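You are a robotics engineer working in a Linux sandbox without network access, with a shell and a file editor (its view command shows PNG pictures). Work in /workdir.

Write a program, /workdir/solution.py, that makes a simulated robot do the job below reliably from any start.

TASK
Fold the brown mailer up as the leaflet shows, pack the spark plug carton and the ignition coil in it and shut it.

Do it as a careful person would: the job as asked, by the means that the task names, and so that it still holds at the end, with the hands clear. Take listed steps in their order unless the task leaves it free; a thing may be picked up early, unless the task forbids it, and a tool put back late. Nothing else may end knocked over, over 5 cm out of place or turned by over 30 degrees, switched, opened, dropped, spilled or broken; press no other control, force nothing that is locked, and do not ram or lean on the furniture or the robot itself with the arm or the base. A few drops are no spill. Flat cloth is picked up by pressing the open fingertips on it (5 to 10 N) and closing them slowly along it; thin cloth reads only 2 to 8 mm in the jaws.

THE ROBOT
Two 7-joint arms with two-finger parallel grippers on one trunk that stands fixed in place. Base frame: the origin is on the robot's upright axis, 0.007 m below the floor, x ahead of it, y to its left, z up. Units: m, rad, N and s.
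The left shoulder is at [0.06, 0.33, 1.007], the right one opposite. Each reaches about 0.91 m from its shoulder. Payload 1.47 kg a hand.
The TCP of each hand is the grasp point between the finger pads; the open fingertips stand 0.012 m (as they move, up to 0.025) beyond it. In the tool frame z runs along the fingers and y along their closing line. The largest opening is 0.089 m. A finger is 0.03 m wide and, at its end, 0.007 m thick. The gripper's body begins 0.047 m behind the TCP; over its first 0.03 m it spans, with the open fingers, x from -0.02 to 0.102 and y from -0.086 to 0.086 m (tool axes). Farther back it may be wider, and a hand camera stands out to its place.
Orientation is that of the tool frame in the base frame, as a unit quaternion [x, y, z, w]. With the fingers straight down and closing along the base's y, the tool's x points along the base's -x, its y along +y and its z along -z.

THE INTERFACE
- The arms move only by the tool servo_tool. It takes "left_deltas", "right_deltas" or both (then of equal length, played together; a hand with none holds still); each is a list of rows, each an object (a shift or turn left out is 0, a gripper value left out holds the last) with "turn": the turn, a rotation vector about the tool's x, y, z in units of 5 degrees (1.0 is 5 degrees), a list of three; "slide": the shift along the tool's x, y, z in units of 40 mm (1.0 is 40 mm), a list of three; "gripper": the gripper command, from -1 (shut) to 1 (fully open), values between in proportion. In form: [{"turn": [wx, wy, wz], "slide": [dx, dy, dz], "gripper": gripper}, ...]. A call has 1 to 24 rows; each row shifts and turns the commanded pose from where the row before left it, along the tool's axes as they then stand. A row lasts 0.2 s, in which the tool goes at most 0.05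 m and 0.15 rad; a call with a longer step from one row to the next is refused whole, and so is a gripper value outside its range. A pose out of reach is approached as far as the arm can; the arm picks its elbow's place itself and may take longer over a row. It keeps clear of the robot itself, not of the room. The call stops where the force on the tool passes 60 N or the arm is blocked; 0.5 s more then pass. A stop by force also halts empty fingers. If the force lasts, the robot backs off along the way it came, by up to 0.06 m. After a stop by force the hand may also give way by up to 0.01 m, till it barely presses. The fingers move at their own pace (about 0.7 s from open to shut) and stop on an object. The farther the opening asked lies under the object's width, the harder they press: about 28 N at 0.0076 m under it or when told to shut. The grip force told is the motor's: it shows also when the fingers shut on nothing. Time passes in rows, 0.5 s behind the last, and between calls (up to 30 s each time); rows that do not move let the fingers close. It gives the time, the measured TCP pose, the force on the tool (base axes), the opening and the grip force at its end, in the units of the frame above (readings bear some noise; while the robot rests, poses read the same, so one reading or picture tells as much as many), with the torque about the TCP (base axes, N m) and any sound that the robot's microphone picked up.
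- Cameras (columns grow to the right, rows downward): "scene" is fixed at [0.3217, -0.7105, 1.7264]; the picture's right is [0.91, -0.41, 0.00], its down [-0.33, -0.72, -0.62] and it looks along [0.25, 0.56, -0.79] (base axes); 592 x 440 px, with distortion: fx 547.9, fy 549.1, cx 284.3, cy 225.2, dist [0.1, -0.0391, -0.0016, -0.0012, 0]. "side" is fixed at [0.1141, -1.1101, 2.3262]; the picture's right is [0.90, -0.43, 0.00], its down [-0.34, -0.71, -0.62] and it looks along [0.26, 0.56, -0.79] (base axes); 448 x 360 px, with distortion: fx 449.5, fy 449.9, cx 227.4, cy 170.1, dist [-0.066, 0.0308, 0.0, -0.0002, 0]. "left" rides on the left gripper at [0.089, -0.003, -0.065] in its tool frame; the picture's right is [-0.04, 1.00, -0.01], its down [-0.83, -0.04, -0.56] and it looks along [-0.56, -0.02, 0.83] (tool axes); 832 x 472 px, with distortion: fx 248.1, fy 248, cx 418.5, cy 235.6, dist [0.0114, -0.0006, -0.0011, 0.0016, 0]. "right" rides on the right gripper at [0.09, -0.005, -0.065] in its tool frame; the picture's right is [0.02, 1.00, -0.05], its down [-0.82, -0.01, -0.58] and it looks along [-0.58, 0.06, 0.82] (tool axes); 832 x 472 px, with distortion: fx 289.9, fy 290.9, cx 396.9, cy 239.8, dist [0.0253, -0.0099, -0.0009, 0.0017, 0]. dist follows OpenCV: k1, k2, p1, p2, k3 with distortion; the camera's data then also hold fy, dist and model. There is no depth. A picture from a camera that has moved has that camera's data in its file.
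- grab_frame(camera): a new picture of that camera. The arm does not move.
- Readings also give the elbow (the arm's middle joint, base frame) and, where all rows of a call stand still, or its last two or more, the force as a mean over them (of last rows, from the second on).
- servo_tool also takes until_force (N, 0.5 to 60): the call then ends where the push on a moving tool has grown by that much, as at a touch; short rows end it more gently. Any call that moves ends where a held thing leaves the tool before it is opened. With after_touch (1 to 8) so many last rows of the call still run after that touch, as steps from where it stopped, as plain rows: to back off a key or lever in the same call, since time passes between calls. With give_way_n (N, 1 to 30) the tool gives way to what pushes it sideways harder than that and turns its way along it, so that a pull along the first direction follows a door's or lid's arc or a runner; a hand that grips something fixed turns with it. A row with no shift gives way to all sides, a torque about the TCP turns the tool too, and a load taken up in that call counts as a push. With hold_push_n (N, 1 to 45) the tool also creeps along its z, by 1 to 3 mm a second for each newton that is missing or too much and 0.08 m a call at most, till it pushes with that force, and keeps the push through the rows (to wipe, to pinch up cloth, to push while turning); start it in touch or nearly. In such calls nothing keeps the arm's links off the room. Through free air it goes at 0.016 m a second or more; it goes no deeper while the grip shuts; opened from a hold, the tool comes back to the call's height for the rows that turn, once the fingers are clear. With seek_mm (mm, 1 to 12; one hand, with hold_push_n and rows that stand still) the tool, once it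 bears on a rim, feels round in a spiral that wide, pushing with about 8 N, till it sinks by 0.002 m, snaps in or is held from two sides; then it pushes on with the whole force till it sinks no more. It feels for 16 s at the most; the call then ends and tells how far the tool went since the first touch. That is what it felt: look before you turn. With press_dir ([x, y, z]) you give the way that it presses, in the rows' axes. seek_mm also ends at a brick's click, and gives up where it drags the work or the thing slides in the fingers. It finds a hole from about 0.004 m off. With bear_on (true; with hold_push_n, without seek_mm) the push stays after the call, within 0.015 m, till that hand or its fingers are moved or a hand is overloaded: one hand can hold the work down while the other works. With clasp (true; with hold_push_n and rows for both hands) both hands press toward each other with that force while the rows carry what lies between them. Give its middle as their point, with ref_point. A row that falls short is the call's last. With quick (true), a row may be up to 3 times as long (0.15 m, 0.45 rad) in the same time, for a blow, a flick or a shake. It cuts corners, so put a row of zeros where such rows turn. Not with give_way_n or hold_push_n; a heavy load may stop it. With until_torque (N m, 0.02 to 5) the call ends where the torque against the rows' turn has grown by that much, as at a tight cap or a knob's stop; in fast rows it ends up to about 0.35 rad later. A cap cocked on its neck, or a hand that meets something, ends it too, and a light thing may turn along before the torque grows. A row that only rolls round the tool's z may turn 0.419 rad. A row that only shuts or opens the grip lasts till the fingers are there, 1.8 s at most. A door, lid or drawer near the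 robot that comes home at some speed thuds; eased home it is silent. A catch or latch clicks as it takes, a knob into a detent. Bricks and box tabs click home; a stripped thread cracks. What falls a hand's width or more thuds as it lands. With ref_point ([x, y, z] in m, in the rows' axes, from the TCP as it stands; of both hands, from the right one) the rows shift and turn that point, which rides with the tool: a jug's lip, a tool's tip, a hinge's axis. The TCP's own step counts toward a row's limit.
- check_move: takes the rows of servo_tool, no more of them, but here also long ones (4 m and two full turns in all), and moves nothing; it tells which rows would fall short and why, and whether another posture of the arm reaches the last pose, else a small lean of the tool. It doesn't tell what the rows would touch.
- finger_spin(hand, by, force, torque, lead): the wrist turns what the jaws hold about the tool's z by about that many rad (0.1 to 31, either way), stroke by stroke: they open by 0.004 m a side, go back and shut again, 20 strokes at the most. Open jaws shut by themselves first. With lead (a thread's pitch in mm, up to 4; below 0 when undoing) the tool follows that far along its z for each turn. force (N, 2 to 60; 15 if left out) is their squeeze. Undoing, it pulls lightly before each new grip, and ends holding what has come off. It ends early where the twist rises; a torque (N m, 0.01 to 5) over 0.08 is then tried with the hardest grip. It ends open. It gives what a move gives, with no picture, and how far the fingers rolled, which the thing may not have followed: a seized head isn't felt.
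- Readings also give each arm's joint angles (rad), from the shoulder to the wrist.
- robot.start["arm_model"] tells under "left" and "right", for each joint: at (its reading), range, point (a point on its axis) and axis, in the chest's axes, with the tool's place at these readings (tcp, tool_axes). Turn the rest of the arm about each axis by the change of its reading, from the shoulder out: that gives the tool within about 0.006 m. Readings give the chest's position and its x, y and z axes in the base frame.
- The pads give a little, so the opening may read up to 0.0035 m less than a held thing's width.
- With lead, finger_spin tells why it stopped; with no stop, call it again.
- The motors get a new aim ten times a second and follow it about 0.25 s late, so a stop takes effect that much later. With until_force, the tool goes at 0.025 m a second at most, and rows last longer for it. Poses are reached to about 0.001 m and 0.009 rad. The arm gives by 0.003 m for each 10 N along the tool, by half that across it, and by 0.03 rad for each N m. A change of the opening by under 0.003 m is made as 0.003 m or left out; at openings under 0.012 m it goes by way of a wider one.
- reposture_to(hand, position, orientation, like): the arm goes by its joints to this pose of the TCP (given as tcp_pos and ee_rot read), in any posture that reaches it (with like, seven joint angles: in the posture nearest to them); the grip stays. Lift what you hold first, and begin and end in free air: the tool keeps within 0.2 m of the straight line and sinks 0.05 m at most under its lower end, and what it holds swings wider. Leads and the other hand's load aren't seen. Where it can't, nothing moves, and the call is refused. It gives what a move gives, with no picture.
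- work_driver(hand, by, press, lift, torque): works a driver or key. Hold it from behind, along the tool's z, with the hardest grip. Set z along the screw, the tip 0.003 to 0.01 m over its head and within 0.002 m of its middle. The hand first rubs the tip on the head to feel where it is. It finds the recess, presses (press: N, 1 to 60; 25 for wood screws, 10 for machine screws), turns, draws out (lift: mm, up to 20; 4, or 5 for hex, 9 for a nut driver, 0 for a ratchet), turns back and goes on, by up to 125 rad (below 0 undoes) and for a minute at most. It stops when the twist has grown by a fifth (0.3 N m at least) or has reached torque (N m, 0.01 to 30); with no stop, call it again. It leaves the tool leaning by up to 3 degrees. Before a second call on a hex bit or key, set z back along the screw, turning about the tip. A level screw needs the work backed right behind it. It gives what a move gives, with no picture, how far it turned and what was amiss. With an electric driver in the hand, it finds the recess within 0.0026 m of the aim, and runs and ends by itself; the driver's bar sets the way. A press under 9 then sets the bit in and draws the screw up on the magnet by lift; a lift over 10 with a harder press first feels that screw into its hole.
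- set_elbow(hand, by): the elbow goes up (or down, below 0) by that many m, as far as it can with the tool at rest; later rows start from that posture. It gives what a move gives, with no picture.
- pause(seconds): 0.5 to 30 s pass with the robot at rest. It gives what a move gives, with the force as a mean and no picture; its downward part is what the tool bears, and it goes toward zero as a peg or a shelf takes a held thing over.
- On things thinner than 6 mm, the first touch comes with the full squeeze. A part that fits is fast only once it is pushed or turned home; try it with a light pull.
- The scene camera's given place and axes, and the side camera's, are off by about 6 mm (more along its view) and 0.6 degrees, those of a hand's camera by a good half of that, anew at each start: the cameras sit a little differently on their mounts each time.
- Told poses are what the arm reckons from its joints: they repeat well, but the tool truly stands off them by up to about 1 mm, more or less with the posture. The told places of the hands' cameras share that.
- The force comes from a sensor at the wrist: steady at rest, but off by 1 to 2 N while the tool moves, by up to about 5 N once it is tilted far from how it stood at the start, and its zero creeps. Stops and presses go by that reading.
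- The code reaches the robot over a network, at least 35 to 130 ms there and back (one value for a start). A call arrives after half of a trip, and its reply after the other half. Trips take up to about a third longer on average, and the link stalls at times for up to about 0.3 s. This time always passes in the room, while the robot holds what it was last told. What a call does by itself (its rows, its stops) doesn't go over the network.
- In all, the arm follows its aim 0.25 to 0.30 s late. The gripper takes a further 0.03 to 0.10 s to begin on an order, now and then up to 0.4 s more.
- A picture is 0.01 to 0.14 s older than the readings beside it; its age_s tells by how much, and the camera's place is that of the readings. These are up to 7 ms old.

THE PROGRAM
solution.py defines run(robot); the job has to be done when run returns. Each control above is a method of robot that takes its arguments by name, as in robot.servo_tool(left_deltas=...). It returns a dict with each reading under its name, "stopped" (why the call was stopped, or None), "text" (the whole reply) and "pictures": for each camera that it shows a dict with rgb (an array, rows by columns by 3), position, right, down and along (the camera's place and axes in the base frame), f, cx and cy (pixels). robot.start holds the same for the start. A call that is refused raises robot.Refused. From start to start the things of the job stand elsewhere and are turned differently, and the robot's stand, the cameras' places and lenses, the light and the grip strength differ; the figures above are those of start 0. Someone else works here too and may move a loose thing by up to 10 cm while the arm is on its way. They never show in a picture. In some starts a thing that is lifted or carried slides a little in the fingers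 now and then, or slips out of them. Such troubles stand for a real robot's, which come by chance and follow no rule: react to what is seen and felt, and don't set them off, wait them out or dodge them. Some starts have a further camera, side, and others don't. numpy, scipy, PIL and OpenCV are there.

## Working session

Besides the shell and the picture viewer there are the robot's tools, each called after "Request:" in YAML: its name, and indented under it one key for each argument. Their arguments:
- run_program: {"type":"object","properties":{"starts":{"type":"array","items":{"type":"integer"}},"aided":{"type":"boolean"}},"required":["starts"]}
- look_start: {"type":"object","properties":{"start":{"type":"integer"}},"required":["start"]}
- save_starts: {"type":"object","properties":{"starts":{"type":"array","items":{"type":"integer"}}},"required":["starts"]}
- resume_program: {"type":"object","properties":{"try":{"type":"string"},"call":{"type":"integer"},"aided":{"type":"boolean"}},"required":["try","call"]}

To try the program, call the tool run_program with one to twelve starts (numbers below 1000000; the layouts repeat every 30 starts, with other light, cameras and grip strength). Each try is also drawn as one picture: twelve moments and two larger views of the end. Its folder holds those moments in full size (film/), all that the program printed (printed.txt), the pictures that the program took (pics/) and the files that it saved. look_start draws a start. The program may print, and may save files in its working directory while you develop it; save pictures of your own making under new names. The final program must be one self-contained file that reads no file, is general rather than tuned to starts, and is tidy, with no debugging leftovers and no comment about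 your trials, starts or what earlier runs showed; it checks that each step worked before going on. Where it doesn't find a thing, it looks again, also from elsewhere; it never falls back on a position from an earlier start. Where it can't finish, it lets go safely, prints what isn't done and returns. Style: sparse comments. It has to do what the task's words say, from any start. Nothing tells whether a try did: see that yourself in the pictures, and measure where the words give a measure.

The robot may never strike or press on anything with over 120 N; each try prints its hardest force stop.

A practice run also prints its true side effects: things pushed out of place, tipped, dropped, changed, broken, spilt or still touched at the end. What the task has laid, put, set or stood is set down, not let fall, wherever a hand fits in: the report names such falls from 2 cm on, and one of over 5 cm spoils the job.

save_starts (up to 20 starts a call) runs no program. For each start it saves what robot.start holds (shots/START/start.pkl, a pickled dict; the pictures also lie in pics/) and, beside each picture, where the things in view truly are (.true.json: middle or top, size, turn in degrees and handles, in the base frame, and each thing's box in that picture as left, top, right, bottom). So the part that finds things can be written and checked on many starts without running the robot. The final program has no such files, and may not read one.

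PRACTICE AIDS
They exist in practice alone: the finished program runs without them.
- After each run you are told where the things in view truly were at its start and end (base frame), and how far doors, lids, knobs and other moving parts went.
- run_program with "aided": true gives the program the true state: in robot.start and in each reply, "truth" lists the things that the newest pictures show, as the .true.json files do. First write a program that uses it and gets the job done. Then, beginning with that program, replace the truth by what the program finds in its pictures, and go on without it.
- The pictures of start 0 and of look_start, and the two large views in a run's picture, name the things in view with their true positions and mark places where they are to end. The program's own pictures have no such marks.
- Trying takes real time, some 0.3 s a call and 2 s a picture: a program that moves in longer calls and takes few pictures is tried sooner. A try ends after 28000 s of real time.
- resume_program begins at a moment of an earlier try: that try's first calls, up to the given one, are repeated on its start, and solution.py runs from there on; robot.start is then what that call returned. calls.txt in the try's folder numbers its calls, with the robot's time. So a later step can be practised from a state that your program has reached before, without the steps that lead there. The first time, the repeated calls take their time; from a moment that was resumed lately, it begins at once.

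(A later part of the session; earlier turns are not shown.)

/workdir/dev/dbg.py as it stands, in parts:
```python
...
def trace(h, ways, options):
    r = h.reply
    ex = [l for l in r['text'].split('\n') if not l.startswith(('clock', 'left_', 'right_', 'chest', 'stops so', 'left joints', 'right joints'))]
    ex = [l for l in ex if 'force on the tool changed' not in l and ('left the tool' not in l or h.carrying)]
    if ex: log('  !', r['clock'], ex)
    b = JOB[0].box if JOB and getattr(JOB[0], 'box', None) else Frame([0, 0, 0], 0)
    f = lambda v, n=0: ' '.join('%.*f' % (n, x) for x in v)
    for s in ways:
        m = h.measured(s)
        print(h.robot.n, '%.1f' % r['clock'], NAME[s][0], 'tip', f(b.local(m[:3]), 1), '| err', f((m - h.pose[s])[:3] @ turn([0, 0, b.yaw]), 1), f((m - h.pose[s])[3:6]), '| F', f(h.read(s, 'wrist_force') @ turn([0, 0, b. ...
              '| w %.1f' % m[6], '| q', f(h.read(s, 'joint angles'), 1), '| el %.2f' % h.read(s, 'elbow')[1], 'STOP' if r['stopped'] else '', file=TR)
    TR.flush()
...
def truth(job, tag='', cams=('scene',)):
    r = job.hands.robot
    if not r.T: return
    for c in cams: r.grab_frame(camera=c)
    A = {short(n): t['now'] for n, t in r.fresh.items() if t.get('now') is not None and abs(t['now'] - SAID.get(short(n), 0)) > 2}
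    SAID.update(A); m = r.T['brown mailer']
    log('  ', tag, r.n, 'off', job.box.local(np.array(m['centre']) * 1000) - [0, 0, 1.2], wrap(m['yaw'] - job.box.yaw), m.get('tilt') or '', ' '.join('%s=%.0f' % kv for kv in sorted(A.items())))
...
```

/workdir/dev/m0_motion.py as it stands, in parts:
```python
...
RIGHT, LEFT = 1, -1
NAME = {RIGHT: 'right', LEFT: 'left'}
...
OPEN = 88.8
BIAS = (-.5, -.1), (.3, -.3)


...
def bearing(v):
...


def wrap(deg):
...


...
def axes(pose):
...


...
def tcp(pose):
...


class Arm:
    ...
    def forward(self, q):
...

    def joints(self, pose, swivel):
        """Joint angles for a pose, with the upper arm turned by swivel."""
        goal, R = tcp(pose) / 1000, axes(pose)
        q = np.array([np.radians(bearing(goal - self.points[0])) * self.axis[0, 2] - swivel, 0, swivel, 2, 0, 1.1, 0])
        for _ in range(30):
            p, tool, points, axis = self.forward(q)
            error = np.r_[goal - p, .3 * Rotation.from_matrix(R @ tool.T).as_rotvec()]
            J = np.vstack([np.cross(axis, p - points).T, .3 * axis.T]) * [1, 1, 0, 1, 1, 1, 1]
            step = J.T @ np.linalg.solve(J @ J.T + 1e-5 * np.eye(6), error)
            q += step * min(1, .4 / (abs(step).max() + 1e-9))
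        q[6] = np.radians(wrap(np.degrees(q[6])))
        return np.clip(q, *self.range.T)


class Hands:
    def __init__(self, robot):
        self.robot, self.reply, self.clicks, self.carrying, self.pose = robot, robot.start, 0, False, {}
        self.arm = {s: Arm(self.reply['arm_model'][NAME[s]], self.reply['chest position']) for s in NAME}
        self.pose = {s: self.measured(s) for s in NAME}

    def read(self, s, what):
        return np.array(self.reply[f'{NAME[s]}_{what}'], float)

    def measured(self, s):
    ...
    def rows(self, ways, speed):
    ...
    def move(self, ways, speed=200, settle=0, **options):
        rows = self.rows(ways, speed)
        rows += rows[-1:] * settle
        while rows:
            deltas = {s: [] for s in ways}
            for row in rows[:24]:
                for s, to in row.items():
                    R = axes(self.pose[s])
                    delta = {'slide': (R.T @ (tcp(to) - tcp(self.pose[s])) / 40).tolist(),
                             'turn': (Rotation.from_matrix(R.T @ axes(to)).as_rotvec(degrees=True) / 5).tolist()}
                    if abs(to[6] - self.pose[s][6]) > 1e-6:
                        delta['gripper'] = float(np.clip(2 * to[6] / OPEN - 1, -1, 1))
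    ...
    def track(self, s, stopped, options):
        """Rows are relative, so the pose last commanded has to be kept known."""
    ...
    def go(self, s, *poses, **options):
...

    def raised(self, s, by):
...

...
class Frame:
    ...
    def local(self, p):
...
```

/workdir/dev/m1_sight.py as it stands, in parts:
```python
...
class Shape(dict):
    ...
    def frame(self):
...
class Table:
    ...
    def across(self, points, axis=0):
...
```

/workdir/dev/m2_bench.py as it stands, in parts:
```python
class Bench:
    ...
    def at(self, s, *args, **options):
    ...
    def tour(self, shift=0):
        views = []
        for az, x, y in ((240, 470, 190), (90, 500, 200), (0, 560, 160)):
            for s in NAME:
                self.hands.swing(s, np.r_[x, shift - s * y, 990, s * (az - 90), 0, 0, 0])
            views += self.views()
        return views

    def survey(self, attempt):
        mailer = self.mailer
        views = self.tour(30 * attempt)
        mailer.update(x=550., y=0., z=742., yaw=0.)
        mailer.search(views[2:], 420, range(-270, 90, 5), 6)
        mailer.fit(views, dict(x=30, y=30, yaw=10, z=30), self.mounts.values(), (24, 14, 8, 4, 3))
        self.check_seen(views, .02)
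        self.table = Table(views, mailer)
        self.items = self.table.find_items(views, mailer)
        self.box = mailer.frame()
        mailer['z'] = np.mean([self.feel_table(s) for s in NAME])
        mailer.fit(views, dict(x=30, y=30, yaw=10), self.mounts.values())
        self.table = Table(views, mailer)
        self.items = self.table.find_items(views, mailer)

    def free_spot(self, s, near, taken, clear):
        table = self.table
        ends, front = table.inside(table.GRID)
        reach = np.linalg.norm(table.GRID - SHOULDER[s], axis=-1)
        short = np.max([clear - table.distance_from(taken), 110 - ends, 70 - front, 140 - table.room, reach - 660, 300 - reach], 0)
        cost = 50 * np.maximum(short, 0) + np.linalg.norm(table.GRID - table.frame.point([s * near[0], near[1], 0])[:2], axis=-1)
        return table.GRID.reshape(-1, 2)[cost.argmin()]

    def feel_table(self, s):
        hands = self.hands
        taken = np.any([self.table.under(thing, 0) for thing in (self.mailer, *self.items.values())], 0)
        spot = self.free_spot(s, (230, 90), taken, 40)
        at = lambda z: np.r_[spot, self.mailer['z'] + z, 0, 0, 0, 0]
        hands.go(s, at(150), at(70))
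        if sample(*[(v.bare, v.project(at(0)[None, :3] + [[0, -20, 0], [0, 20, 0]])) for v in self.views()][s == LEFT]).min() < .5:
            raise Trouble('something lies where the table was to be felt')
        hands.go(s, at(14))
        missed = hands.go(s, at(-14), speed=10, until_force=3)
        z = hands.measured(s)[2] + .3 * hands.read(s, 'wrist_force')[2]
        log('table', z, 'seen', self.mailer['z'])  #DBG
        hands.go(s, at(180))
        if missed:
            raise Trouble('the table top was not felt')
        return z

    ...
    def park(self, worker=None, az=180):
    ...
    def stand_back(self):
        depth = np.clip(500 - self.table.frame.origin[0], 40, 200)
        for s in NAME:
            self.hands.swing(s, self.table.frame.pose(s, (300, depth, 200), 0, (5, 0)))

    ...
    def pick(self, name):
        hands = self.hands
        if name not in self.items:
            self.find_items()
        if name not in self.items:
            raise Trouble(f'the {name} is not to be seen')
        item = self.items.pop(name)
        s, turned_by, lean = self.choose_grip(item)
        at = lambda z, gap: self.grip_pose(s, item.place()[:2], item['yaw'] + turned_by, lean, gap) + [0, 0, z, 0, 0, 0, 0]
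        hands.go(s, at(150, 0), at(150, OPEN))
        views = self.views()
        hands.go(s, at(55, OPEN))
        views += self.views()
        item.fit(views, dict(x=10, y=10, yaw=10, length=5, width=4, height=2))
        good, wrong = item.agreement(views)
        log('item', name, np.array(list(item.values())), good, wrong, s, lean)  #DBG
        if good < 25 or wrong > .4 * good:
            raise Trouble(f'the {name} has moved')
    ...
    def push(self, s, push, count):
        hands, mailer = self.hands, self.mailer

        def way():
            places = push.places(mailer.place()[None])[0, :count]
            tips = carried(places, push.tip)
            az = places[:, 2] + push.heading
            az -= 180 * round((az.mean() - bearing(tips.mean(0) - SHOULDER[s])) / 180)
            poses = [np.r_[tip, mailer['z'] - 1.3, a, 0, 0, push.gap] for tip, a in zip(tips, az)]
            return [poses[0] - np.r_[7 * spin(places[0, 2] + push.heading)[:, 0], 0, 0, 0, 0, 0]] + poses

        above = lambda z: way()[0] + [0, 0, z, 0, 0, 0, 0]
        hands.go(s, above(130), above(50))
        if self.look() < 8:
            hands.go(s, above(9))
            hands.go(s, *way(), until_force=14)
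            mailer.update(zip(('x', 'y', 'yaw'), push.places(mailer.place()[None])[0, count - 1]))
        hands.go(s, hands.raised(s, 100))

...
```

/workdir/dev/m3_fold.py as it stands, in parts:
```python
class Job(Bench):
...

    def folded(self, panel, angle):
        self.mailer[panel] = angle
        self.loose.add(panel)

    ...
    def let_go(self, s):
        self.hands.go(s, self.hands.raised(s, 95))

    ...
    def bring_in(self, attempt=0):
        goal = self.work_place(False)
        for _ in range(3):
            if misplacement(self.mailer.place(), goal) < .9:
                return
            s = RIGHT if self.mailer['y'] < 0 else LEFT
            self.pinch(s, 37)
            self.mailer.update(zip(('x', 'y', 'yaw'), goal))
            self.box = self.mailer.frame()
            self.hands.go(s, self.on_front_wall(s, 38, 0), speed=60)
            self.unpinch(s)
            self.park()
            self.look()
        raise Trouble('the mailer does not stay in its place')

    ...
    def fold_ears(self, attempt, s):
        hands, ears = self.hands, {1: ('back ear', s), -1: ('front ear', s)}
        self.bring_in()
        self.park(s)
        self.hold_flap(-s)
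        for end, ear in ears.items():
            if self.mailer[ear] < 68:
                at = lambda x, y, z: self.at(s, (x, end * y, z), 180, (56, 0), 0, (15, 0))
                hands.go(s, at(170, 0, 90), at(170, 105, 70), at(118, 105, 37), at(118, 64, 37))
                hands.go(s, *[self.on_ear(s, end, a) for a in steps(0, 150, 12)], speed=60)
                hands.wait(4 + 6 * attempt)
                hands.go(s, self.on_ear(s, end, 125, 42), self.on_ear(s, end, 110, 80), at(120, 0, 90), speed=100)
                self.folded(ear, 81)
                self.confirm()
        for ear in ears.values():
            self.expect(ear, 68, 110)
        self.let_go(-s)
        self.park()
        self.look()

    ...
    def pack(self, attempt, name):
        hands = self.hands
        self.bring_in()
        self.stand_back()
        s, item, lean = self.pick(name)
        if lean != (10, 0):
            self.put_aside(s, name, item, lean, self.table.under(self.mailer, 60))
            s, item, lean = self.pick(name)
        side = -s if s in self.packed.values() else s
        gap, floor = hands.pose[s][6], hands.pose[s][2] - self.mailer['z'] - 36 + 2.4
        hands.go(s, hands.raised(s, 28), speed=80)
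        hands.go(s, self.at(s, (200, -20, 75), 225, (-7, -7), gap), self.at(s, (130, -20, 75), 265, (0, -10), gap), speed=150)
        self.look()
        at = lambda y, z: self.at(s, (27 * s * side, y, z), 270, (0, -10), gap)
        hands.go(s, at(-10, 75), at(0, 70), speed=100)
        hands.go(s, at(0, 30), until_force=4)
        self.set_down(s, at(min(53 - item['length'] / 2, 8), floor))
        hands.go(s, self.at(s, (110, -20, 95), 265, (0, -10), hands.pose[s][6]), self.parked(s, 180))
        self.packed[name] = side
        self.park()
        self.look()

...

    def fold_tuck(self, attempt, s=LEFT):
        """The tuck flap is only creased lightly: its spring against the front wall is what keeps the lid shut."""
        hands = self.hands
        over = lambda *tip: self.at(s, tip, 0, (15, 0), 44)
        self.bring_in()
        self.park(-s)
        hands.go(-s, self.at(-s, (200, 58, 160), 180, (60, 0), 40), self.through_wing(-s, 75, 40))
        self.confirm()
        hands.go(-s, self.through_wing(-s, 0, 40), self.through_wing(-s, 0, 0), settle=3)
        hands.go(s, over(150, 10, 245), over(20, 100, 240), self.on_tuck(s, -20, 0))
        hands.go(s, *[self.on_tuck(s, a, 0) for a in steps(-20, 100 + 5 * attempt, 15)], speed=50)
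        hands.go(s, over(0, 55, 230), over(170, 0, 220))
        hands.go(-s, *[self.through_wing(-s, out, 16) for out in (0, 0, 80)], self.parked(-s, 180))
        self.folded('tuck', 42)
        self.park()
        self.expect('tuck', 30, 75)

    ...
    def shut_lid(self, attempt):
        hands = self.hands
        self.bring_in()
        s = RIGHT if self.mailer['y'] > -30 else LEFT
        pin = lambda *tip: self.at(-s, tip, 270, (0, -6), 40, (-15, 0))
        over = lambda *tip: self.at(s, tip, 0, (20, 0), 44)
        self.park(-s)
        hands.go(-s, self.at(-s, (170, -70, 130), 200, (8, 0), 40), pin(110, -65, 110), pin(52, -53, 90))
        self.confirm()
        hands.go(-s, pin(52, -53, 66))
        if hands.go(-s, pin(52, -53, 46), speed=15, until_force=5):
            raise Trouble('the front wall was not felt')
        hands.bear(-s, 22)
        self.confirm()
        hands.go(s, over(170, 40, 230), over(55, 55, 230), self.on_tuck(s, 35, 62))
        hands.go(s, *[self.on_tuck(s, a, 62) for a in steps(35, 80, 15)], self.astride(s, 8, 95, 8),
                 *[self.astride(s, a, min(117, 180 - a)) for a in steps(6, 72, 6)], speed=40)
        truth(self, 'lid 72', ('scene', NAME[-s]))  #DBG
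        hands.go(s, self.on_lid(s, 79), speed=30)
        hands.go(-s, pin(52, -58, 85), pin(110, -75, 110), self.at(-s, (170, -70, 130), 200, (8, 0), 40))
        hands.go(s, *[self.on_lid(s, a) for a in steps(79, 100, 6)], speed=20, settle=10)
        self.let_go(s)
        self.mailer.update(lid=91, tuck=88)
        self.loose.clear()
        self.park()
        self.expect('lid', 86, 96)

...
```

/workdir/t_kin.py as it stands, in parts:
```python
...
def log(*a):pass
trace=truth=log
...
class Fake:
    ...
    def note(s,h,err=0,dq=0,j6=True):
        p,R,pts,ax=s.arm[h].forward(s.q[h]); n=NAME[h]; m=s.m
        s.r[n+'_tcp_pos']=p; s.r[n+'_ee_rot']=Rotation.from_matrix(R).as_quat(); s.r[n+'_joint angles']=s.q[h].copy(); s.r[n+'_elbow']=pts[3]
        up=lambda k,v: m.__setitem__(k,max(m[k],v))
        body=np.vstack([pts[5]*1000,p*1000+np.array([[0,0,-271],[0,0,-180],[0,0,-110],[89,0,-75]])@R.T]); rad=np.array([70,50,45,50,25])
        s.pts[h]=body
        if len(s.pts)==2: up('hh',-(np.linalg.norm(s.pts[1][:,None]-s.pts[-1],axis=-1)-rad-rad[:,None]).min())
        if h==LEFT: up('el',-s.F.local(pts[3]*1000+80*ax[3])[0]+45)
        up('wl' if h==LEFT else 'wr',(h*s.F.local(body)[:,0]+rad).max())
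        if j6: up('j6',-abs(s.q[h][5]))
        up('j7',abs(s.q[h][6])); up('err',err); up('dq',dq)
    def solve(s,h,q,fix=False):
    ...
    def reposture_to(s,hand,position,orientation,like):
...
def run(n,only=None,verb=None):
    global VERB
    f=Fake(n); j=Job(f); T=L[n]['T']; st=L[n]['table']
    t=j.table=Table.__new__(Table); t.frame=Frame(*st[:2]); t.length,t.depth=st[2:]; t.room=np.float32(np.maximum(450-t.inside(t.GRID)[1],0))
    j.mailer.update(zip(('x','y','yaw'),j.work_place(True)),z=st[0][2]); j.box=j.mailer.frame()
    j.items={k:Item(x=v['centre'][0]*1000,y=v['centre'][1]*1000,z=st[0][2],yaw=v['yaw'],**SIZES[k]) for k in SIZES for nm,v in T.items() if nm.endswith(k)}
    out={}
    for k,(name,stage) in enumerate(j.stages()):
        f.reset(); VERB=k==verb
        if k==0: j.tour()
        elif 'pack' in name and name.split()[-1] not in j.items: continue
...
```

```bash
cd /workdir && grep -n "def swing" -A20 dev/m0_motion.py && python3 t_kin.py 0:0 0:1 0:8 | cut -c1-150
```

```text
170:    def swing(self, s, pose):
171-        """Goes by the joints, so that the elbow does not wander outward, where a wall may be."""
172-        like = self.arm[s].joints(pose, 0)
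173-        if s == LEFT:
174-            like = self.arm[s].joints(pose, np.interp(like[1], *BIAS))
175-        if abs(self.read(s, 'joint angles') - like).max() > .15:
176-            goal = np.r_[pose[:6], self.pose[s][6]]
177-            try:
178-                self.reply = self.robot.reposture_to(hand=NAME[s], position=(tcp(goal) / 1000).tolist(), like=like.tolist(),
179-                                                     orientation=Rotation.from_matrix(axes(goal)).as_quat().tolist())
180-                self.pose[s] = goal
181-            except self.robot.Refused as refusal:
182-                log('refused', s, pose, like, refusal)  #DBG
183-                self.reply = self.robot.set_elbow(hand=NAME[s], by=.3)
184-            trace(self, [s], {})  #DBG
185-            self.track(s, self.reply['stopped'], {})
186-        if abs(pose - self.pose[s]).max() > .1:
187-            self.go(s, pose)
188-
189-    def go(self, s, *poses, **options):
190-        return self.move({s: poses}, **options)
  R r [ 0.33 -0.14 -0.    2.09  0.    1.19 -2.29] -1000
    r [ 0.33 -0.15  0.    2.06  0.    1.22 -2.29] [150.  59. 268.] -1000
  R l [ 0.57 -0.15 -0.23  2.09 -0.04  1.19 -2.26] 528
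    l [ 0.57 -0.15 -0.23  2.06 -0.04  1.22 -2.26] [-230.   75.  268.] 528
  R r [ 0.29 -0.06  0.    1.97  0.    1.23  0.29] 528
  R l [ 0.6  -0.06 -0.3   1.97 -0.02  1.23  0.3 ] 528
  R r [0.33 0.17 0.   1.69 0.   1.28 1.9 ] 528
  R l [ 0.6   0.18 -0.3   1.69  0.06  1.28  1.86] 528
0 t555 el 0:528 1:518 2:510 3:510 4:504 8:518 9:518 | wl 6:492 | wr 0:636 | j6 1:-0.02 2:-0.00 13:-0.24 | dq 1:0.54 2:0.53
  R r [-0.06 -0.05  0.    2.09  0.1   1.12  1.42] -1000
  R l [ 0.38 -0.14 -0.25  2.18  0.06  1.08  1.71] 518
  R r [-0.02 -0.08  0.    2.27  0.21  0.97 -0.18] 518
  R l [ 0.56 -0.11 -0.29  2.32  0.17  0.88  1.78] 518
    l [ 0.64  0.53 -0.15  1.69  0.5   0.88  1.82] [-15. 160. 112.] 518
    l [ 0.63  0.61 -0.12  1.71  0.54  0.79  1.77] [-15. 160.  62.] 518
    l [ 0.62  0.69 -0.1   1.71  0.57  0.71  1.72] [-15. 160.  19.] 518
    l [ 0.62  0.69 -0.1   1.71  0.57  0.71  1.72] [-15. 160.  19.] 518
    r [-0.71 -0.32  1.51  2.92 -0.19 -0.07  1.  ] [ 74. -63.  35.] 518
    r [-1.25 -0.4   2.    2.86 -0.26 -0.22  1.06] [ 74. -46.   3.] 518
    r [-0.08 -0.08  0.6   2.34  0.01  0.79  0.48] [ 74.  36. 153.] 518
    r [ 0.43 -0.09 -0.44  2.28  0.17  0.96 -0.14] [263.  70. 174.] 518
    l [ 0.64  0.53 -0.15  1.68  0.5   0.89  1.82] [-15. 160. 114.] 518
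  R r [-0.02 -0.08  0.    2.27  0.21  0.97  1.39] 518
  R l [ 0.56 -0.11 -0.29  2.32  0.17  0.88  1.78] 518
0 t555 el 0:528 1:518 2:510 3:510 4:504 8:518 9:518 | wl 6:492 | wr 0:636 | j6 1:-0.02 2:-0.00 13:-0.24 | dq 1:0.54 2:0.53
  R r [-0.06 -0.05  0.    2.09  0.1   1.12  1.42] -1000
  R l [ 0.38 -0.14 -0.25  2.18  0.06  1.08  1.71] 518
    r [-0.11  0.15  0.05  1.97 -0.19  0.99 -1.46] [358. 150. 186.] 518
    r [-0.13  0.18  0.06  1.98 -0.22  0.95 -1.69] [365. 155. 171.] 518
    r [-0.12  0.34  0.04  2.07 -0.28  0.71 -1.62] [365. 155.  76.] 518
    r [-0.12  0.37  0.03  2.08 -0.29  0.67 -1.61] [364. 155.  60.] 518
    r [-0.11  0.44  0.02  2.08 -0.32  0.6  -1.58] [364. 155.  28.] 518
    r [-0.11  0.43  0.02  2.08 -0.31  0.61 -1.58] [363. 155.  32.] 518
    r [-0.11  0.43  0.02  2.08 -0.31  0.61 -1.58] [363. 155.  32.] 518
    r [-0.11  0.42  0.02  2.08 -0.31  0.61 -1.58] [363. 155.  33.] 518
    r [-0.11  0.42  0.02  2.08 -0.31  0.61 -1.58] [363. 155.  33.] 518
    r [-0.11  0.42  0.02  2.08 -0.31  0.61 -1.58] [363. 155.  33.] 518
    r [-0.11  0.42  0.02  2.08 -0.31  0.61 -1.58] [363. 155.  33.] 518
    r [-0.11  0.42  0.02  2.08 -0.31  0.61 -1.58] [363. 155.  34.] 518
    r [-0.11  0.42  0.02  2.08 -0.31  0.61 -1.58] [363. 155.  34.] 518
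    r [-0.11  0.42  0.02  2.08 -0.31  0.61 -1.58] [363. 155.  34.] 518
    r [-0.11  0.42  0.02  2.08 -0.31  0.61 -1.58] [363. 155.  34.] 518
    r [-0.11  0.42  0.02  2.08 -0.31  0.61 -1.58] [363. 155.  34.] 518
    r [-0.11  0.42  0.02  2.08 -0.31  0.61 -1.58] [363. 155.  34.] 518
    r [-0.12  0.35  0.04  2.07 -0.29  0.7  -1.61] [363. 155.  70.] 518
    r [-0.12  0.29  0.05  2.06 -0.27  0.76 -1.63] [363. 155.  98.] 518
    r [-0.06  0.16  0.36  2.29 -0.2   0.54 -2.64] [149. 120. 100.] 518
    r [ 0.12  0.34  0.39  2.06 -0.34  0.63 -2.44] [ 46. 140.  95.] 518
    r [ 0.15  0.42  0.35  2.07 -0.41  0.54 -2.39] [ 46. 140.  55.] 518
    r [ 0.16  0.49  0.32  2.04 -0.45  0.51 -2.37] [ 46. 148.  34.] 518
    r [ 0.16  0.49  0.32  2.04 -0.45  0.51 -2.37] [ 46. 148.  34.] 518
    r [ 0.1   0.34  0.4   2.02 -0.33  0.67 -2.47] [ 46. 148. 109.] 518
    r [-0.21  0.13  0.2   2.04  0.18  1.   -1.71] [263. 134. 174.] 518
  R r [-0.01  0.12  0.    2.03  0.21  1.    1.41] 518
  R l [ 0.52  0.09 -0.3   2.09  0.24  0.93  1.69] 518
0 t555 el 0:528 1:518 2:510 3:510 4:504 8:518 9:518 | wl 6:492 | wr 0:636 | j6 1:-0.02 2:-0.00 13:-0.24 | dq 1:0.54 2:0.53
```

```bash
cd /workdir && python3 t_kin.py 23:1 23:3 | cut -c1-150 | head -70; python3 t_kin.py 22:10 | cut -c1-150
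```

```text
  R r [0.52 1.01 0.08 0.45 0.01 1.69 1.45] -1000
    r [ 0.75  2.06  0.15 -0.05 -0.14  2.49  1.32] [306. 140. 208.] -1000
  R l [-1.14 -0.61  0.3   2.55  0.27  1.21  1.27] 417
  R r [ 0.53  1.03  0.    0.62  0.17  1.52 -0.17] 417
  R l [-0.81 -0.65  0.3   2.74  0.41  1.05  1.48] 417
    l [-0.71  0.12  0.62  2.31  0.39  0.65  1.86] [  7. 160. 112.] 417
    l [-0.68  0.26  0.6   2.34  0.34  0.49  1.86] [  7. 160.  62.] 417
    l [-0.64  0.38  0.56  2.35  0.29  0.37  1.87] [  7. 160.  19.] 417
    l [-0.64  0.38  0.56  2.35  0.29  0.37  1.87] [  7. 160.  19.] 417
    r [ 1.1   0.48 -0.21  2.2  -0.21  0.05  0.46] [ 97. -63.  35.] 417
    r [ 1.07  0.6  -0.19  2.12 -0.2   0.01  0.46] [ 97. -46.   3.] 417
    r [ 0.87  0.69  0.01  1.27 -0.03  1.09  0.2 ] [ 97.  36. 153.] 417
    r [ 0.5   1.03  0.09  0.62  0.09  1.52 -0.14] [286.  70. 174.] 417
    l [-0.72  0.12  0.63  2.31  0.38  0.65  1.86] [  7. 160. 114.] 417
  R r [0.53 1.03 0.   0.62 0.17 1.52 1.4 ] 417
  R l [-0.81 -0.65  0.3   2.74  0.41  1.05  1.48] 417
23 t940 wr 0:601 3:899 4:907 5:752 6:808 7:797 8:927 10:889 11:921 13:1000 | j6 1:-0.01 2:-0.01 3:-0.02 4:-0.07 5:-0.04 6:-0.07 7:-0.04 8:-0.01 10:-0.
  R r [ 0.53  1.03  0.    0.62  0.17  1.52 -1.74] -1000
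    l [-0.7  -0.1   0.75  2.52  0.47  0.58  1.92] [  4.  94. 112.] 383
    l [-0.71  0.08  0.76  2.56  0.35  0.38  1.99] [ 4. 94. 62.] 383
    l [-0.63  0.24  0.66  2.57  0.18  0.22  2.09] [ 4. 94. 19.] 383
    l [-0.63  0.24  0.66  2.57  0.18  0.22  2.09] [ 4. 94. 19.] 383
    r [-3.05  2.06 -2.48 -0.05 -3.05 -1.66 -1.14] [185. 327.  60.] 383
    r [ 3.05  2.06  3.05  3.16 -3.05 -1.66 -1.76] [354. 862. 138.] 383
    r [-3.05  2.06  3.05  3.16  3.05 -1.66 -3.05] [ 689.  459. -334.] 383
    r [ 3.05  2.06  3.05  3.16  3.05 -1.66 -3.05] [996. 998. 242.] 383
    r [-3.05  2.06  3.05  3.16  3.05 -1.66 -3.05] [ 299.  848. -124.] 383
    r [ 3.05 -2.02  3.05  3.16  3.05  3.11 -2.77] [1099.  421. -296.] 383
    r [ 2.46 -2.02  3.05  3.16  3.05  3.11 -3.05] [ 815. 1280. -300.] 383
    l [-0.79 -0.12  0.83  2.52  0.49  0.6   1.91] [  4.  94. 114.] 383
    l [-0.81 -0.43  0.57  2.77  0.64  0.75  1.51] [-134.   76.  108.] 383
    l [-0.82 -0.11  0.65  2.82  0.69  0.39  1.44] [-134.   76.   33.] 383
    l [-0.83 -0.01  0.65  2.81  0.69  0.3   1.42] [-134.   76.   15.] 383
    l [-0.83 -0.01  0.65  2.81  0.69  0.3   1.42] [-134.   76.   15.] 383
    r [-3.05  2.06  3.05  3.16  3.05 -1.66 -2.74] [ 874.  580. -376.] 383
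    r [-3.05  2.06 -3.05  3.16 -3.05 -1.66  3.05] [1398.  712.   38.] 383
    r [ 3.05 -2.02  3.05  3.16  3.05  3.11 -3.05] [ 892. 1157.  -15.] 383
    r [-3.05  2.06 -1.37  3.16  2.3  -1.66 -1.74] [ 876.  694. -567.] 383
    r [ 2.49 -2.02  1.   -0.05  1.35 -1.66  0.36] [ 723.  579. -591.] 383
    r [-3.05 -2.02 -3.05  1.68 -3.05  3.11 -1.16] [ 1005.   359. -1070.] 383
    r [-3.05  2.06 -3.05  3.16  3.05 -1.66  3.05] [ 750.  668. -926.] 383
    r [-3.05  2.06  3.05  3.16  3.05 -1.66 -3.05] [ 971. 1183. -674.] 383
    r [-3.05 -2.02  3.05  3.16  3.05  3.11 -3.05] [  907.  1632. -1273.] 383
    r [-3.05 -2.02  3.05  3.16  3.05  3.11 -3.05] [  687.  1539. -1564.] 383
    r [ 3.03  2.06  3.05  3.16  3.05  3.11 -3.05] [  197.  1034. -1813.] 383
    r [-3.05  2.06  3.05  3.16  3.05  0.51 -3.05] [ -794.  1055. -2203.] 383
    r [-1.79  2.06  3.05  3.16  3.05 -0.15 -3.05] [ -249.  1075. -1710.] 383
    r [-3.05  2.06  3.05  3.16  3.05  3.11 -3.05] [   62.   968. -2192.] 383
    l [-0.83 -0.44  0.59  2.77  0.65  0.77  1.5 ] [-134.   76.  110.] 383
  R r [0.53 1.03 0.   0.62 0.17 1.52 1.4 ] 383
  R l [-0.81 -0.65  0.3   2.75  0.42  1.03  1.48] 383
    l [-0.81 -0.65  0.3   2.74  0.41  1.05  1.48] [-203.   70.  174.] 383
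23 t940 wr 0:601 3:899 4:907 5:752 6:808 7:797 8:927 10:889 11:921 13:1000 | j6 1:-0.01 2:-0.01 3:-0.02 4:-0.07 5:-0.04 6:-0.07 7:-0.04 8:-0.01 10:-0.
  R r [-0.19  0.05  0.    2.17  0.21  0.95 -1.79] -1000
    r [-0.45  0.61  0.09  1.8   1.1   1.46 -2.43] [179. 153. 142.] -1000
    r [-0.36  0.63  0.14  1.86  1.19  1.32 -2.46] [109. 153. 116.] -1000
    l [ 0.68  1.53  0.22 -0.05 -0.03  1.8   2.14] [ 25. 193. 224.] 466
    l [ 0.51  0.86  0.31  0.69 -0.01  1.17  2.16] [ 36. 210. 339.] 466
    l [ 0.58  1.07  0.29  0.59 -0.03  1.35  2.17] [ 36. 154. 196.] 466
    l [0.15 0.34 0.35 1.64 0.15 1.09 1.88] [-159.   95.  243.] 498
    r [-0.15  0.05 -0.04  2.17  0.22  0.95 -1.79] [261.  85. 174.] 498
  R r [-0.19  0.05  0.    2.17  0.21  0.95  1.35] 498
  R l [ 0.64  0.32 -0.3   1.85  0.32  0.97  1.65] 498
    l [ 0.64  0.32 -0.3   1.85  0.32  0.97  1.65] [-227.   85.  174.] 498
22 t557 el 0:539 1:509 5:508 6:511 8:515 9:509 10:498 | wl 6:494 | j6 1:-0.00 2:-0.04 | err 10:255 | dq 1:0.64 2:0.60 10:1.15
```

```bash
cd /workdir && python3 - <<'E'
p='/workdir/dev/m0_motion.py'; s=open(p).read()
s=s.replace('''        like = self.arm[s].joints(pose, 0)
        if s == LEFT:
            like = self.arm[s].joints(pose, np.interp(like[1], *BIAS))
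''','''        like = self.arm[s].posture(pose)
''').replace("BIAS = (-.5, -.1), (.3, -.3)\n","")
s=s.replace('''        return np.clip(q, *self.range.T)

''','''        return np.clip(q, *self.range.T)

    def posture(self, pose):
        """The elbow's housing stands out to the left, so on that side the elbow is kept inside the shoulder."""
        q = self.joints(pose, 0)
        for swivel in np.arange(.2, 2.1, .2) * np.sign(-.2 - q[1]):
            if self.forward(q)[2][3, 1] < .29:
                break
            q = self.joints(pose, swivel)
        return q

''',1)
s=s.replace("- swivel, 0, swivel, 2, 0, 1.1, 0])","- swivel, -.3 * np.sign(swivel), swivel, 2, 0, 1.1, 0])")
s=s.replace('"""Goes by the joints, so that the elbow does not wander outward, where a wall may be."""','"""Goes by the joints, which also resets an elbow that has wandered."""')
open(p,'w').write(s)
p='/workdir/dev/m3_fold.py'; s=open(p).read()
s=s.replace("def fold_tuck(self, attempt, s=LEFT):","def fold_tuck(self, attempt):")
s=s.replace('''        self.bring_in()
        self.park(-s)
        hands.go(-s, self.at(-s, (200, 58, 160)''','''        self.bring_in()
        s = self.nearer_hand()
        self.park(-s)
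        hands.go(-s, self.at(-s, (200, 58, 160)''')
s=s.replace("s = RIGHT if self.mailer['y'] > -30 else LEFT","s = self.nearer_hand()").replace("s = RIGHT if self.mailer['y'] < 0 else LEFT","s = self.nearer_hand()")
s=s.replace('''    def folded(self''','''    def nearer_hand(self):
        return RIGHT if self.mailer['y'] < 30 else LEFT

    def folded(self''')
open(p,'w').write(s)
E
sed -i 's/j6=-.25/j6=1/; s/wr=560/wr=570/; s/wl=490/wl=497/' t_kin.py
(python3 t_kin.py $(seq 0 14) & python3 t_kin.py $(seq 15 22) $(seq 24 29); wait) | sort -n
```

```text
0 t561 el 0:514 | wr 0:636 | dq 1:0.54 2:0.53 9:0.51
1 t556 wr 0:660
2 t558 el 9:554 | hh 2:-1.51
3 t560 el 0:492 1:520 2:503 3:531 | dq 1:0.68 2:0.61
4 t582 el 0:490 5:535 6:538 10:541 12:511 | dq 1:0.58 2:0.56
5 t555 dq 1:0.64 2:0.59
6 t555 el 9:521 | wr 0:726
7 t550 
8 t555 dq 1:0.70 2:0.60
9 t558 el 5:567 6:556 12:550
10 t553 el 5:530 6:534 10:536 12:506 | dq 1:0.58 2:0.56
11 t554 el 9:620 10:494 | dq 1:0.61 2:0.56
12 t554 el 1:498 5:495 6:499 8:498 9:640 10:504 | err 9:7 | dq 1:0.52 2:0.51
13 t555 el 9:635 | dq 1:0.64 2:0.59
14 t562 el 9:511 | dq 1:0.57 2:0.70
15 t555 dq 1:0.73 2:0.60
16 t585 dq 1:0.81 2:0.58
17 t583 hh 2:-4
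18 t546 
19 t556 hh 2:-3.99
20 t587 dq 1:0.65 2:0.60
21 t556 el 9:499
22 t553 el 0:528 1:495 2:495 3:495 4:490 5:544 6:546 7:490 8:495 9:495 10:549 11:490 12:518 13:490 | dq 1:0.64 2:0.60
24 t560 el 5:617 6:599 10:605 12:592
25 t562 hh 2:4 | dq 1:0.64 2:0.58
26 t555 
27 t563 hh 2:-5 | dq 1:0.74
28 t556 el 8:499 | j7 13:3.05 | err 13:4
29 t554 el 0:494 8:629 | dq 1:0.72 2:0.82
```

```bash
cd /workdir && python3 - <<'E'
p='/workdir/dev/m0_motion.py'; s=open(p).read()
a=s.index('    def joints(self, pose, swivel):'); b=s.index('class Hands:')
s=s[:a]+'''    def toward(self, q, pose, rounds, free=1):
        goal, R = tcp(pose) / 1000, axes(pose)
        for _ in range(rounds):
            p, tool, points, axis = self.forward(q)
            error = np.r_[goal - p, .3 * cv2.Rodrigues(R @ tool.T)[0].ravel()]
            if np.linalg.norm(error) < 1e-3:
                break
            J = np.vstack([np.cross(axis, p - points).T, .3 * axis.T]) * free
            step = J.T @ np.linalg.solve(J @ J.T + 1e-4 * np.eye(6), error)
            q = q + step * min(1, .4 / abs(step).max())
        return q

    def postures(self, pose):
        """Sets of joint angles for a pose, with the upper arm turned more or less."""
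        heading = np.radians(bearing(pose[:3] / 1000 - self.points[0])) * self.axis[0, 2]
        for swivel in np.linspace(-1.5, 1.5, 11):
            q = self.toward(np.array([heading - swivel, 0, swivel, 2, 0, 1.1, 0]), pose, 25, np.arange(7) != 2)
            q[6] = np.radians(wrap(np.degrees(q[6])))
            yield np.clip(q, *self.range.T)

    def housing(self, q, poses):
        """Where the side of the elbow's housing goes while the servo follows these poses."""
        for pose in poses:
            q = self.toward(q, pose, 4)
            _, _, points, axis = self.forward(q)
            yield points[3] * 1000 + 80 * axis[3]


'''+s[b:]
a=s.index('    def swing(self'); b=s.index('    def go(self')
s=s[:a]+'''    def awkwardness(self, s, q, poses):
        room = self.room(np.array(list(self.arm[s].housing(q, poses))))
        missed = np.linalg.norm(self.arm[s].forward(q)[0] * 1000 - tcp(poses[0]))
        return max(70 - room.min(), 0) + max(90 - room[-1], 0) + 8 * abs(q[2]) + 10 * max(missed - 8, 0)

    def reposture(self, s, pose, like):
        pose = np.r_[pose[:6], self.pose[s][6]]
        try:
            self.reply = self.robot.reposture_to(hand=NAME[s], position=(tcp(pose) / 1000).tolist(), like=like.tolist(),
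                                                 orientation=Rotation.from_matrix(axes(pose)).as_quat().tolist())
        except self.robot.Refused as refusal:
            log('refused', s, pose, like, refusal)  #DBG
            return
        self.pose[s] = pose
        trace(self, [s], 'R')  #DBG
        self.track(s, self.reply['stopped'], {})

    def spare_wall(self, poses):
        """Before a move through free air, sets the left elbow so that it stays off the wall."""
        cost = partial(self.awkwardness, LEFT, poses=[self.pose[LEFT]] + poses)
        now = cost(self.read(LEFT, 'joint angles'))
        if now > 20:
            like = min(self.arm[LEFT].postures(self.pose[LEFT]), key=cost)
            if cost(like) < now - 15:
                self.reposture(LEFT, self.pose[LEFT], like)

    def swing(self, s, pose):
        """Goes by the joints, which also resets an elbow that has wandered."""
        like = min(self.arm[s].postures(pose), key=partial(self.awkwardness, s, poses=[pose]))
        if abs(self.read(s, 'joint angles') - like).max() > .2:
            self.reposture(s, pose, like)
        if abs(pose - self.pose[s]).max() > .1:
            self.go(s, pose)

'''+s[b:]
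s=s.replace('''        rows += rows[-1:] * settle
''','''        if LEFT in ways and self.pose[LEFT][2] > self.free_height:
            self.spare_wall([row[LEFT] for row in rows])
        rows += rows[-1:] * settle
''')
s=s.replace('''        self.pose = {s: self.measured(s) for s in NAME}
''','''        self.pose = {s: self.measured(s) for s in NAME}
        self.room, self.free_height = lambda points: 450 - points[:, 1], 900
''')
open(p,'w').write(s)
p='/workdir/dev/m2_bench.py'; s=open(p).read()
s=s.replace('''        self.box = mailer.frame()
        mailer['z'] = np.mean''','''        self.box = mailer.frame()
        self.mind_wall()
        mailer['z'] = np.mean''')
s=s.replace('''    def free_spot(''','''    def mind_wall(self):
        self.hands.room = lambda points: self.table.length / 2 + self.table.across(points)
        self.hands.free_height = self.mailer['z'] + 125

    def free_spot(''')
s=s.replace("hands.go(s, at(150), at(70))","hands.swing(s, at(150))\n        hands.go(s, at(70))")
s=s.replace("hands.go(s, at(150, 0), at(150, OPEN))","hands.swing(s, at(150, OPEN))")
s=s.replace("hands.go(s, above(130), above(50))","hands.swing(s, above(135))\n        hands.go(s, above(50))")
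open(p,'w').write(s)
p='/workdir/dev/m3_fold.py'; s=open(p).read()
s=s.replace('''        hands.go(s, hands.raised(s, 28), speed=80)
        hands.go(s, self.at(s, (200, -20, 75), 225, (-7, -7), gap), self.at(s, (130, -20, 75), 265, (0, -10), gap), speed=150)
''','''        hands.go(s, hands.raised(s, 90), speed=100)
        hands.go(s, self.at(s, (220, -20, 120), 225, (-7, -7), gap), self.at(s, (130, -20, 75), 265, (0, -10), gap), speed=150)
''')
open(p,'w').write(s)
p='/workdir/dev/dbg.py'; s=open(p).read()
s=s.replace("'STOP' if r['stopped'] else ''","'STOP' if r['stopped'] else '', 'R' * (options == 'R')")
s=s.replace("    if not r.T: return\n","    if not r.T or not hasattr(job, 'box'): return\n")
s+="    job.mind_wall()\n"
open(p,'w').write(s)
p='/workdir/t_kin.py'; s=open(p).read()
s=s.replace("if k==0: j.tour()","if k==0: j.tour(); j.mind_wall()")
s=s.replace("if h==LEFT: up('el',-s.F.local(pts[3]*1000+80*ax[3])[0]+45)","if h==LEFT: e=s.F.local(pts[3]*1000+80*ax[3]); up('el',-e[0]+45-25*(e[1]<-220))")
s=s.replace("dq=.5","dq=.85").replace("el=490","el=485").replace("wr=570","wr=750")
open(p,'w').write(s)
E
time (python3 t_kin.py $(seq 0 14) & python3 t_kin.py $(seq 15 22) $(seq 24 29); wait) | sort -n | tr '\n' ';'
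```

```text
0 t551 el 0:495 1:492 2:485 3:503;1 t543 ;2 t536 ;3 t553 el 3:500 9:504;4 t579 el 0:490;5 t548 el 8:510;6 t537 ;7 t537 ;8 t542 el 5:490;9 t538 ;10 t548 ;11 t534 ;12 t547 ;13 t539 el 9:489;14 t535 ;15 t544 el 9:489;16 t572 el 5:494;17 t556 ;18 t523 ;19 t530 ;20 t564 el 9:524;21 t550 ;22 t552 el 0:507;24 t535 ;25 t537 ;26 t537 ;27 t539 ;28 t556 ;29 t542 ;
real	0m22.809s
user	0m44.198s
sys	0m0.210s
```

```bash
cd /workdir && sed -i 's/self.hands.go(s, self.hands.raised(s, 95))/self.hands.go(s, self.hands.raised(s, 145))/' dev/m3_fold.py && python3 t_kin.py 20:9 5:8| uniq | awk '!/ 3[0-9]\.\]/' | cut -c1-120; python3 t_kin.py 0 3
```

```text
    r [-0.11 -0.11 -0.03  2.16  0.09  1.1   1.42] [302.  53. 224.] -1000
  R l [-1.06 -0.12  1.2   2.09  0.22  1.1   1.58] 480
  R l [ 0.41  0.99  0.    0.79 -0.5   1.14 -1.91] 524
    l [ 0.4   1.01 -0.    0.78 -0.5   1.13 -1.91] [-198.  345.  175.] 524
    l [ 0.4   1.09 -0.02  0.9  -0.54  0.95 -1.81] [-198.  345.   80.] 524
    l [ 0.4   1.1  -0.03  0.92 -0.55  0.92 -1.79] [-195.  341.   65.] 524
    l [ 0.41  1.08 -0.02  0.93 -0.55  0.93 -1.79] [-194.  340.   72.] 524
    l [ 0.47  0.47 -0.21  2.03 -0.73  0.65 -1.21] [-328.  143.   48.] 524
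    l [ 0.46  0.35 -0.18  2.03 -0.67  0.77 -1.31] [-328.  144.  109.] 524
    l [ 0.47  0.19 -0.16  1.94 -0.59  0.98 -1.46] [-328.  144.  209.] 524
  R l [-1.06 -0.12  1.2   2.09  0.22  1.1   1.58] 524
    l [-1.06 -0.12  1.2   2.09  0.22  1.1   1.58] [-302.   53.  224.] 524
  R l [ 0.73  0.3  -0.6   1.87  0.01  0.96 -1.95] 524
    l [ 0.72  0.32 -0.6   1.88  0.02  0.93 -1.95] [-337.  148.  171.] 524
    l [ 0.67  0.48 -0.54  1.97  0.11  0.7  -1.99] [-337.  148.   76.] 524
    l [ 0.67  0.5  -0.53  1.98  0.13  0.67 -1.99] [-336.  148.   63.] 524
    l [ 0.68  0.49 -0.54  1.98  0.12  0.69 -1.99] [-335.  147.   70.] 524
    l [ 0.73  0.33 -0.6   1.9   0.03  0.9  -1.95] [-335.  147.  160.] 524
    l [ 0.87  0.35 -0.3   2.03  0.02  0.62 -2.5 ] [-108.   79.  100.] 524
    l [ 0.92  0.59 -0.24  1.67  0.03  0.76 -2.47] [-5. 99. 95.] 524
    l [ 0.91  0.65 -0.23  1.69  0.04  0.68 -2.47] [-5. 99. 55.] 524
    l [ 0.91  0.59 -0.24  1.63  0.03  0.8  -2.48] [ -5. 107. 109.] 524
    l [ 0.79  0.21 -0.53  1.98  0.33  0.97 -1.52] [-222.   94.  174.] 524
    r [-0.08  0.07 -0.01  2.11  0.21  0.98  1.39] [266.  94. 174.] 524
  R l [ 0.85  0.22 -0.6   1.98  0.36  0.97  1.61] 524
20 t562 el 9:524
    r [-0.09 -0.1  -0.03  2.18  0.1   1.08  1.44] [302.  43. 224.] -1000
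  R l [-1.08 -0.13  1.2   2.11  0.23  1.08  1.55] 471
  R l [ 0.2   0.79 -0.    1.04  0.18  1.32  1.48] 510
    l [ 0.2   0.79 -0.    1.07  0.18  1.29  1.48] [-221.  247.  171.] 510
    l [0.21 0.88 0.   1.2  0.19 1.08 1.44] [-221.  247.   76.] 510
    l [0.2  0.9  0.01 1.2  0.2  1.05 1.44] [-223.  247.   60.] 510
    l [0.2  0.95 0.01 1.21 0.2  1.   1.42] [-223.  247.   28.] 510
    l [0.2  0.89 0.   1.2  0.2  1.07 1.44] [-224.  247.   70.] 510
    l [ 0.2   0.8  -0.    1.09  0.18  1.27  1.47] [-224.  247.  160.] 510
    l [-0.03  0.3   0.46  1.96 -0.31  0.87 -1.14] [-201.  101.  147.] 510
    l [-0.04  0.41  0.64  2.04 -0.54  0.68 -2.13] [-109.   70.  100.] 510
    l [ 0.21  0.66  0.6   1.68 -0.63  0.85 -2.07] [-6. 90. 95.] 510
    l [ 0.23  0.72  0.56  1.69 -0.68  0.78 -2.03] [-6. 90. 55.] 510
    l [ 0.2   0.66  0.61  1.64 -0.61  0.89 -2.1 ] [ -6.  98. 109.] 510
    l [-0.25  0.2   0.55  2.01  0.08  0.91 -1.35] [-223.   84.  174.] 510
    r [-0.06  0.08 -0.01  2.12  0.21  0.96  1.41] [265.  84. 174.] 510
  R l [ 0.56  0.19 -0.3   2.01  0.28  0.93  1.64] 510
5 t547 el 8:510
0 t553 el 0:495
3 t557 el 9:504
```

```bash
cd /workdir && sed -i 's/np.linspace(-1.5, 1.5, 11)/np.linspace(-1.5, .3, 7)/' dev/m0_motion.py && sed -i 's/depth = np.clip(500 - self.table.frame.origin\[0\], 40, 200)/depth = np.clip(550 - self.table.frame.origin[0], 40, 200)/; s/((240, 470, 190), (90, 500, 200), (0, 560, 160))/((240, 540, 150), (90, 530, 150), (0, 560, 150))/' dev/m2_bench.py && (python3 t_kin.py $(seq 0 14) & python3 t_kin.py $(seq 15 22) $(seq 24 29); wait) | sort -n | grep '[a-z][a-z]' | tr '\n' ';'; python3 mk.py x_all 4
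```

```text
0 t543 el 0:492;3 t542 el 9:493;8 t531 el 5:490;16 t567 el 5:494;22 t550 el 0:505;
```

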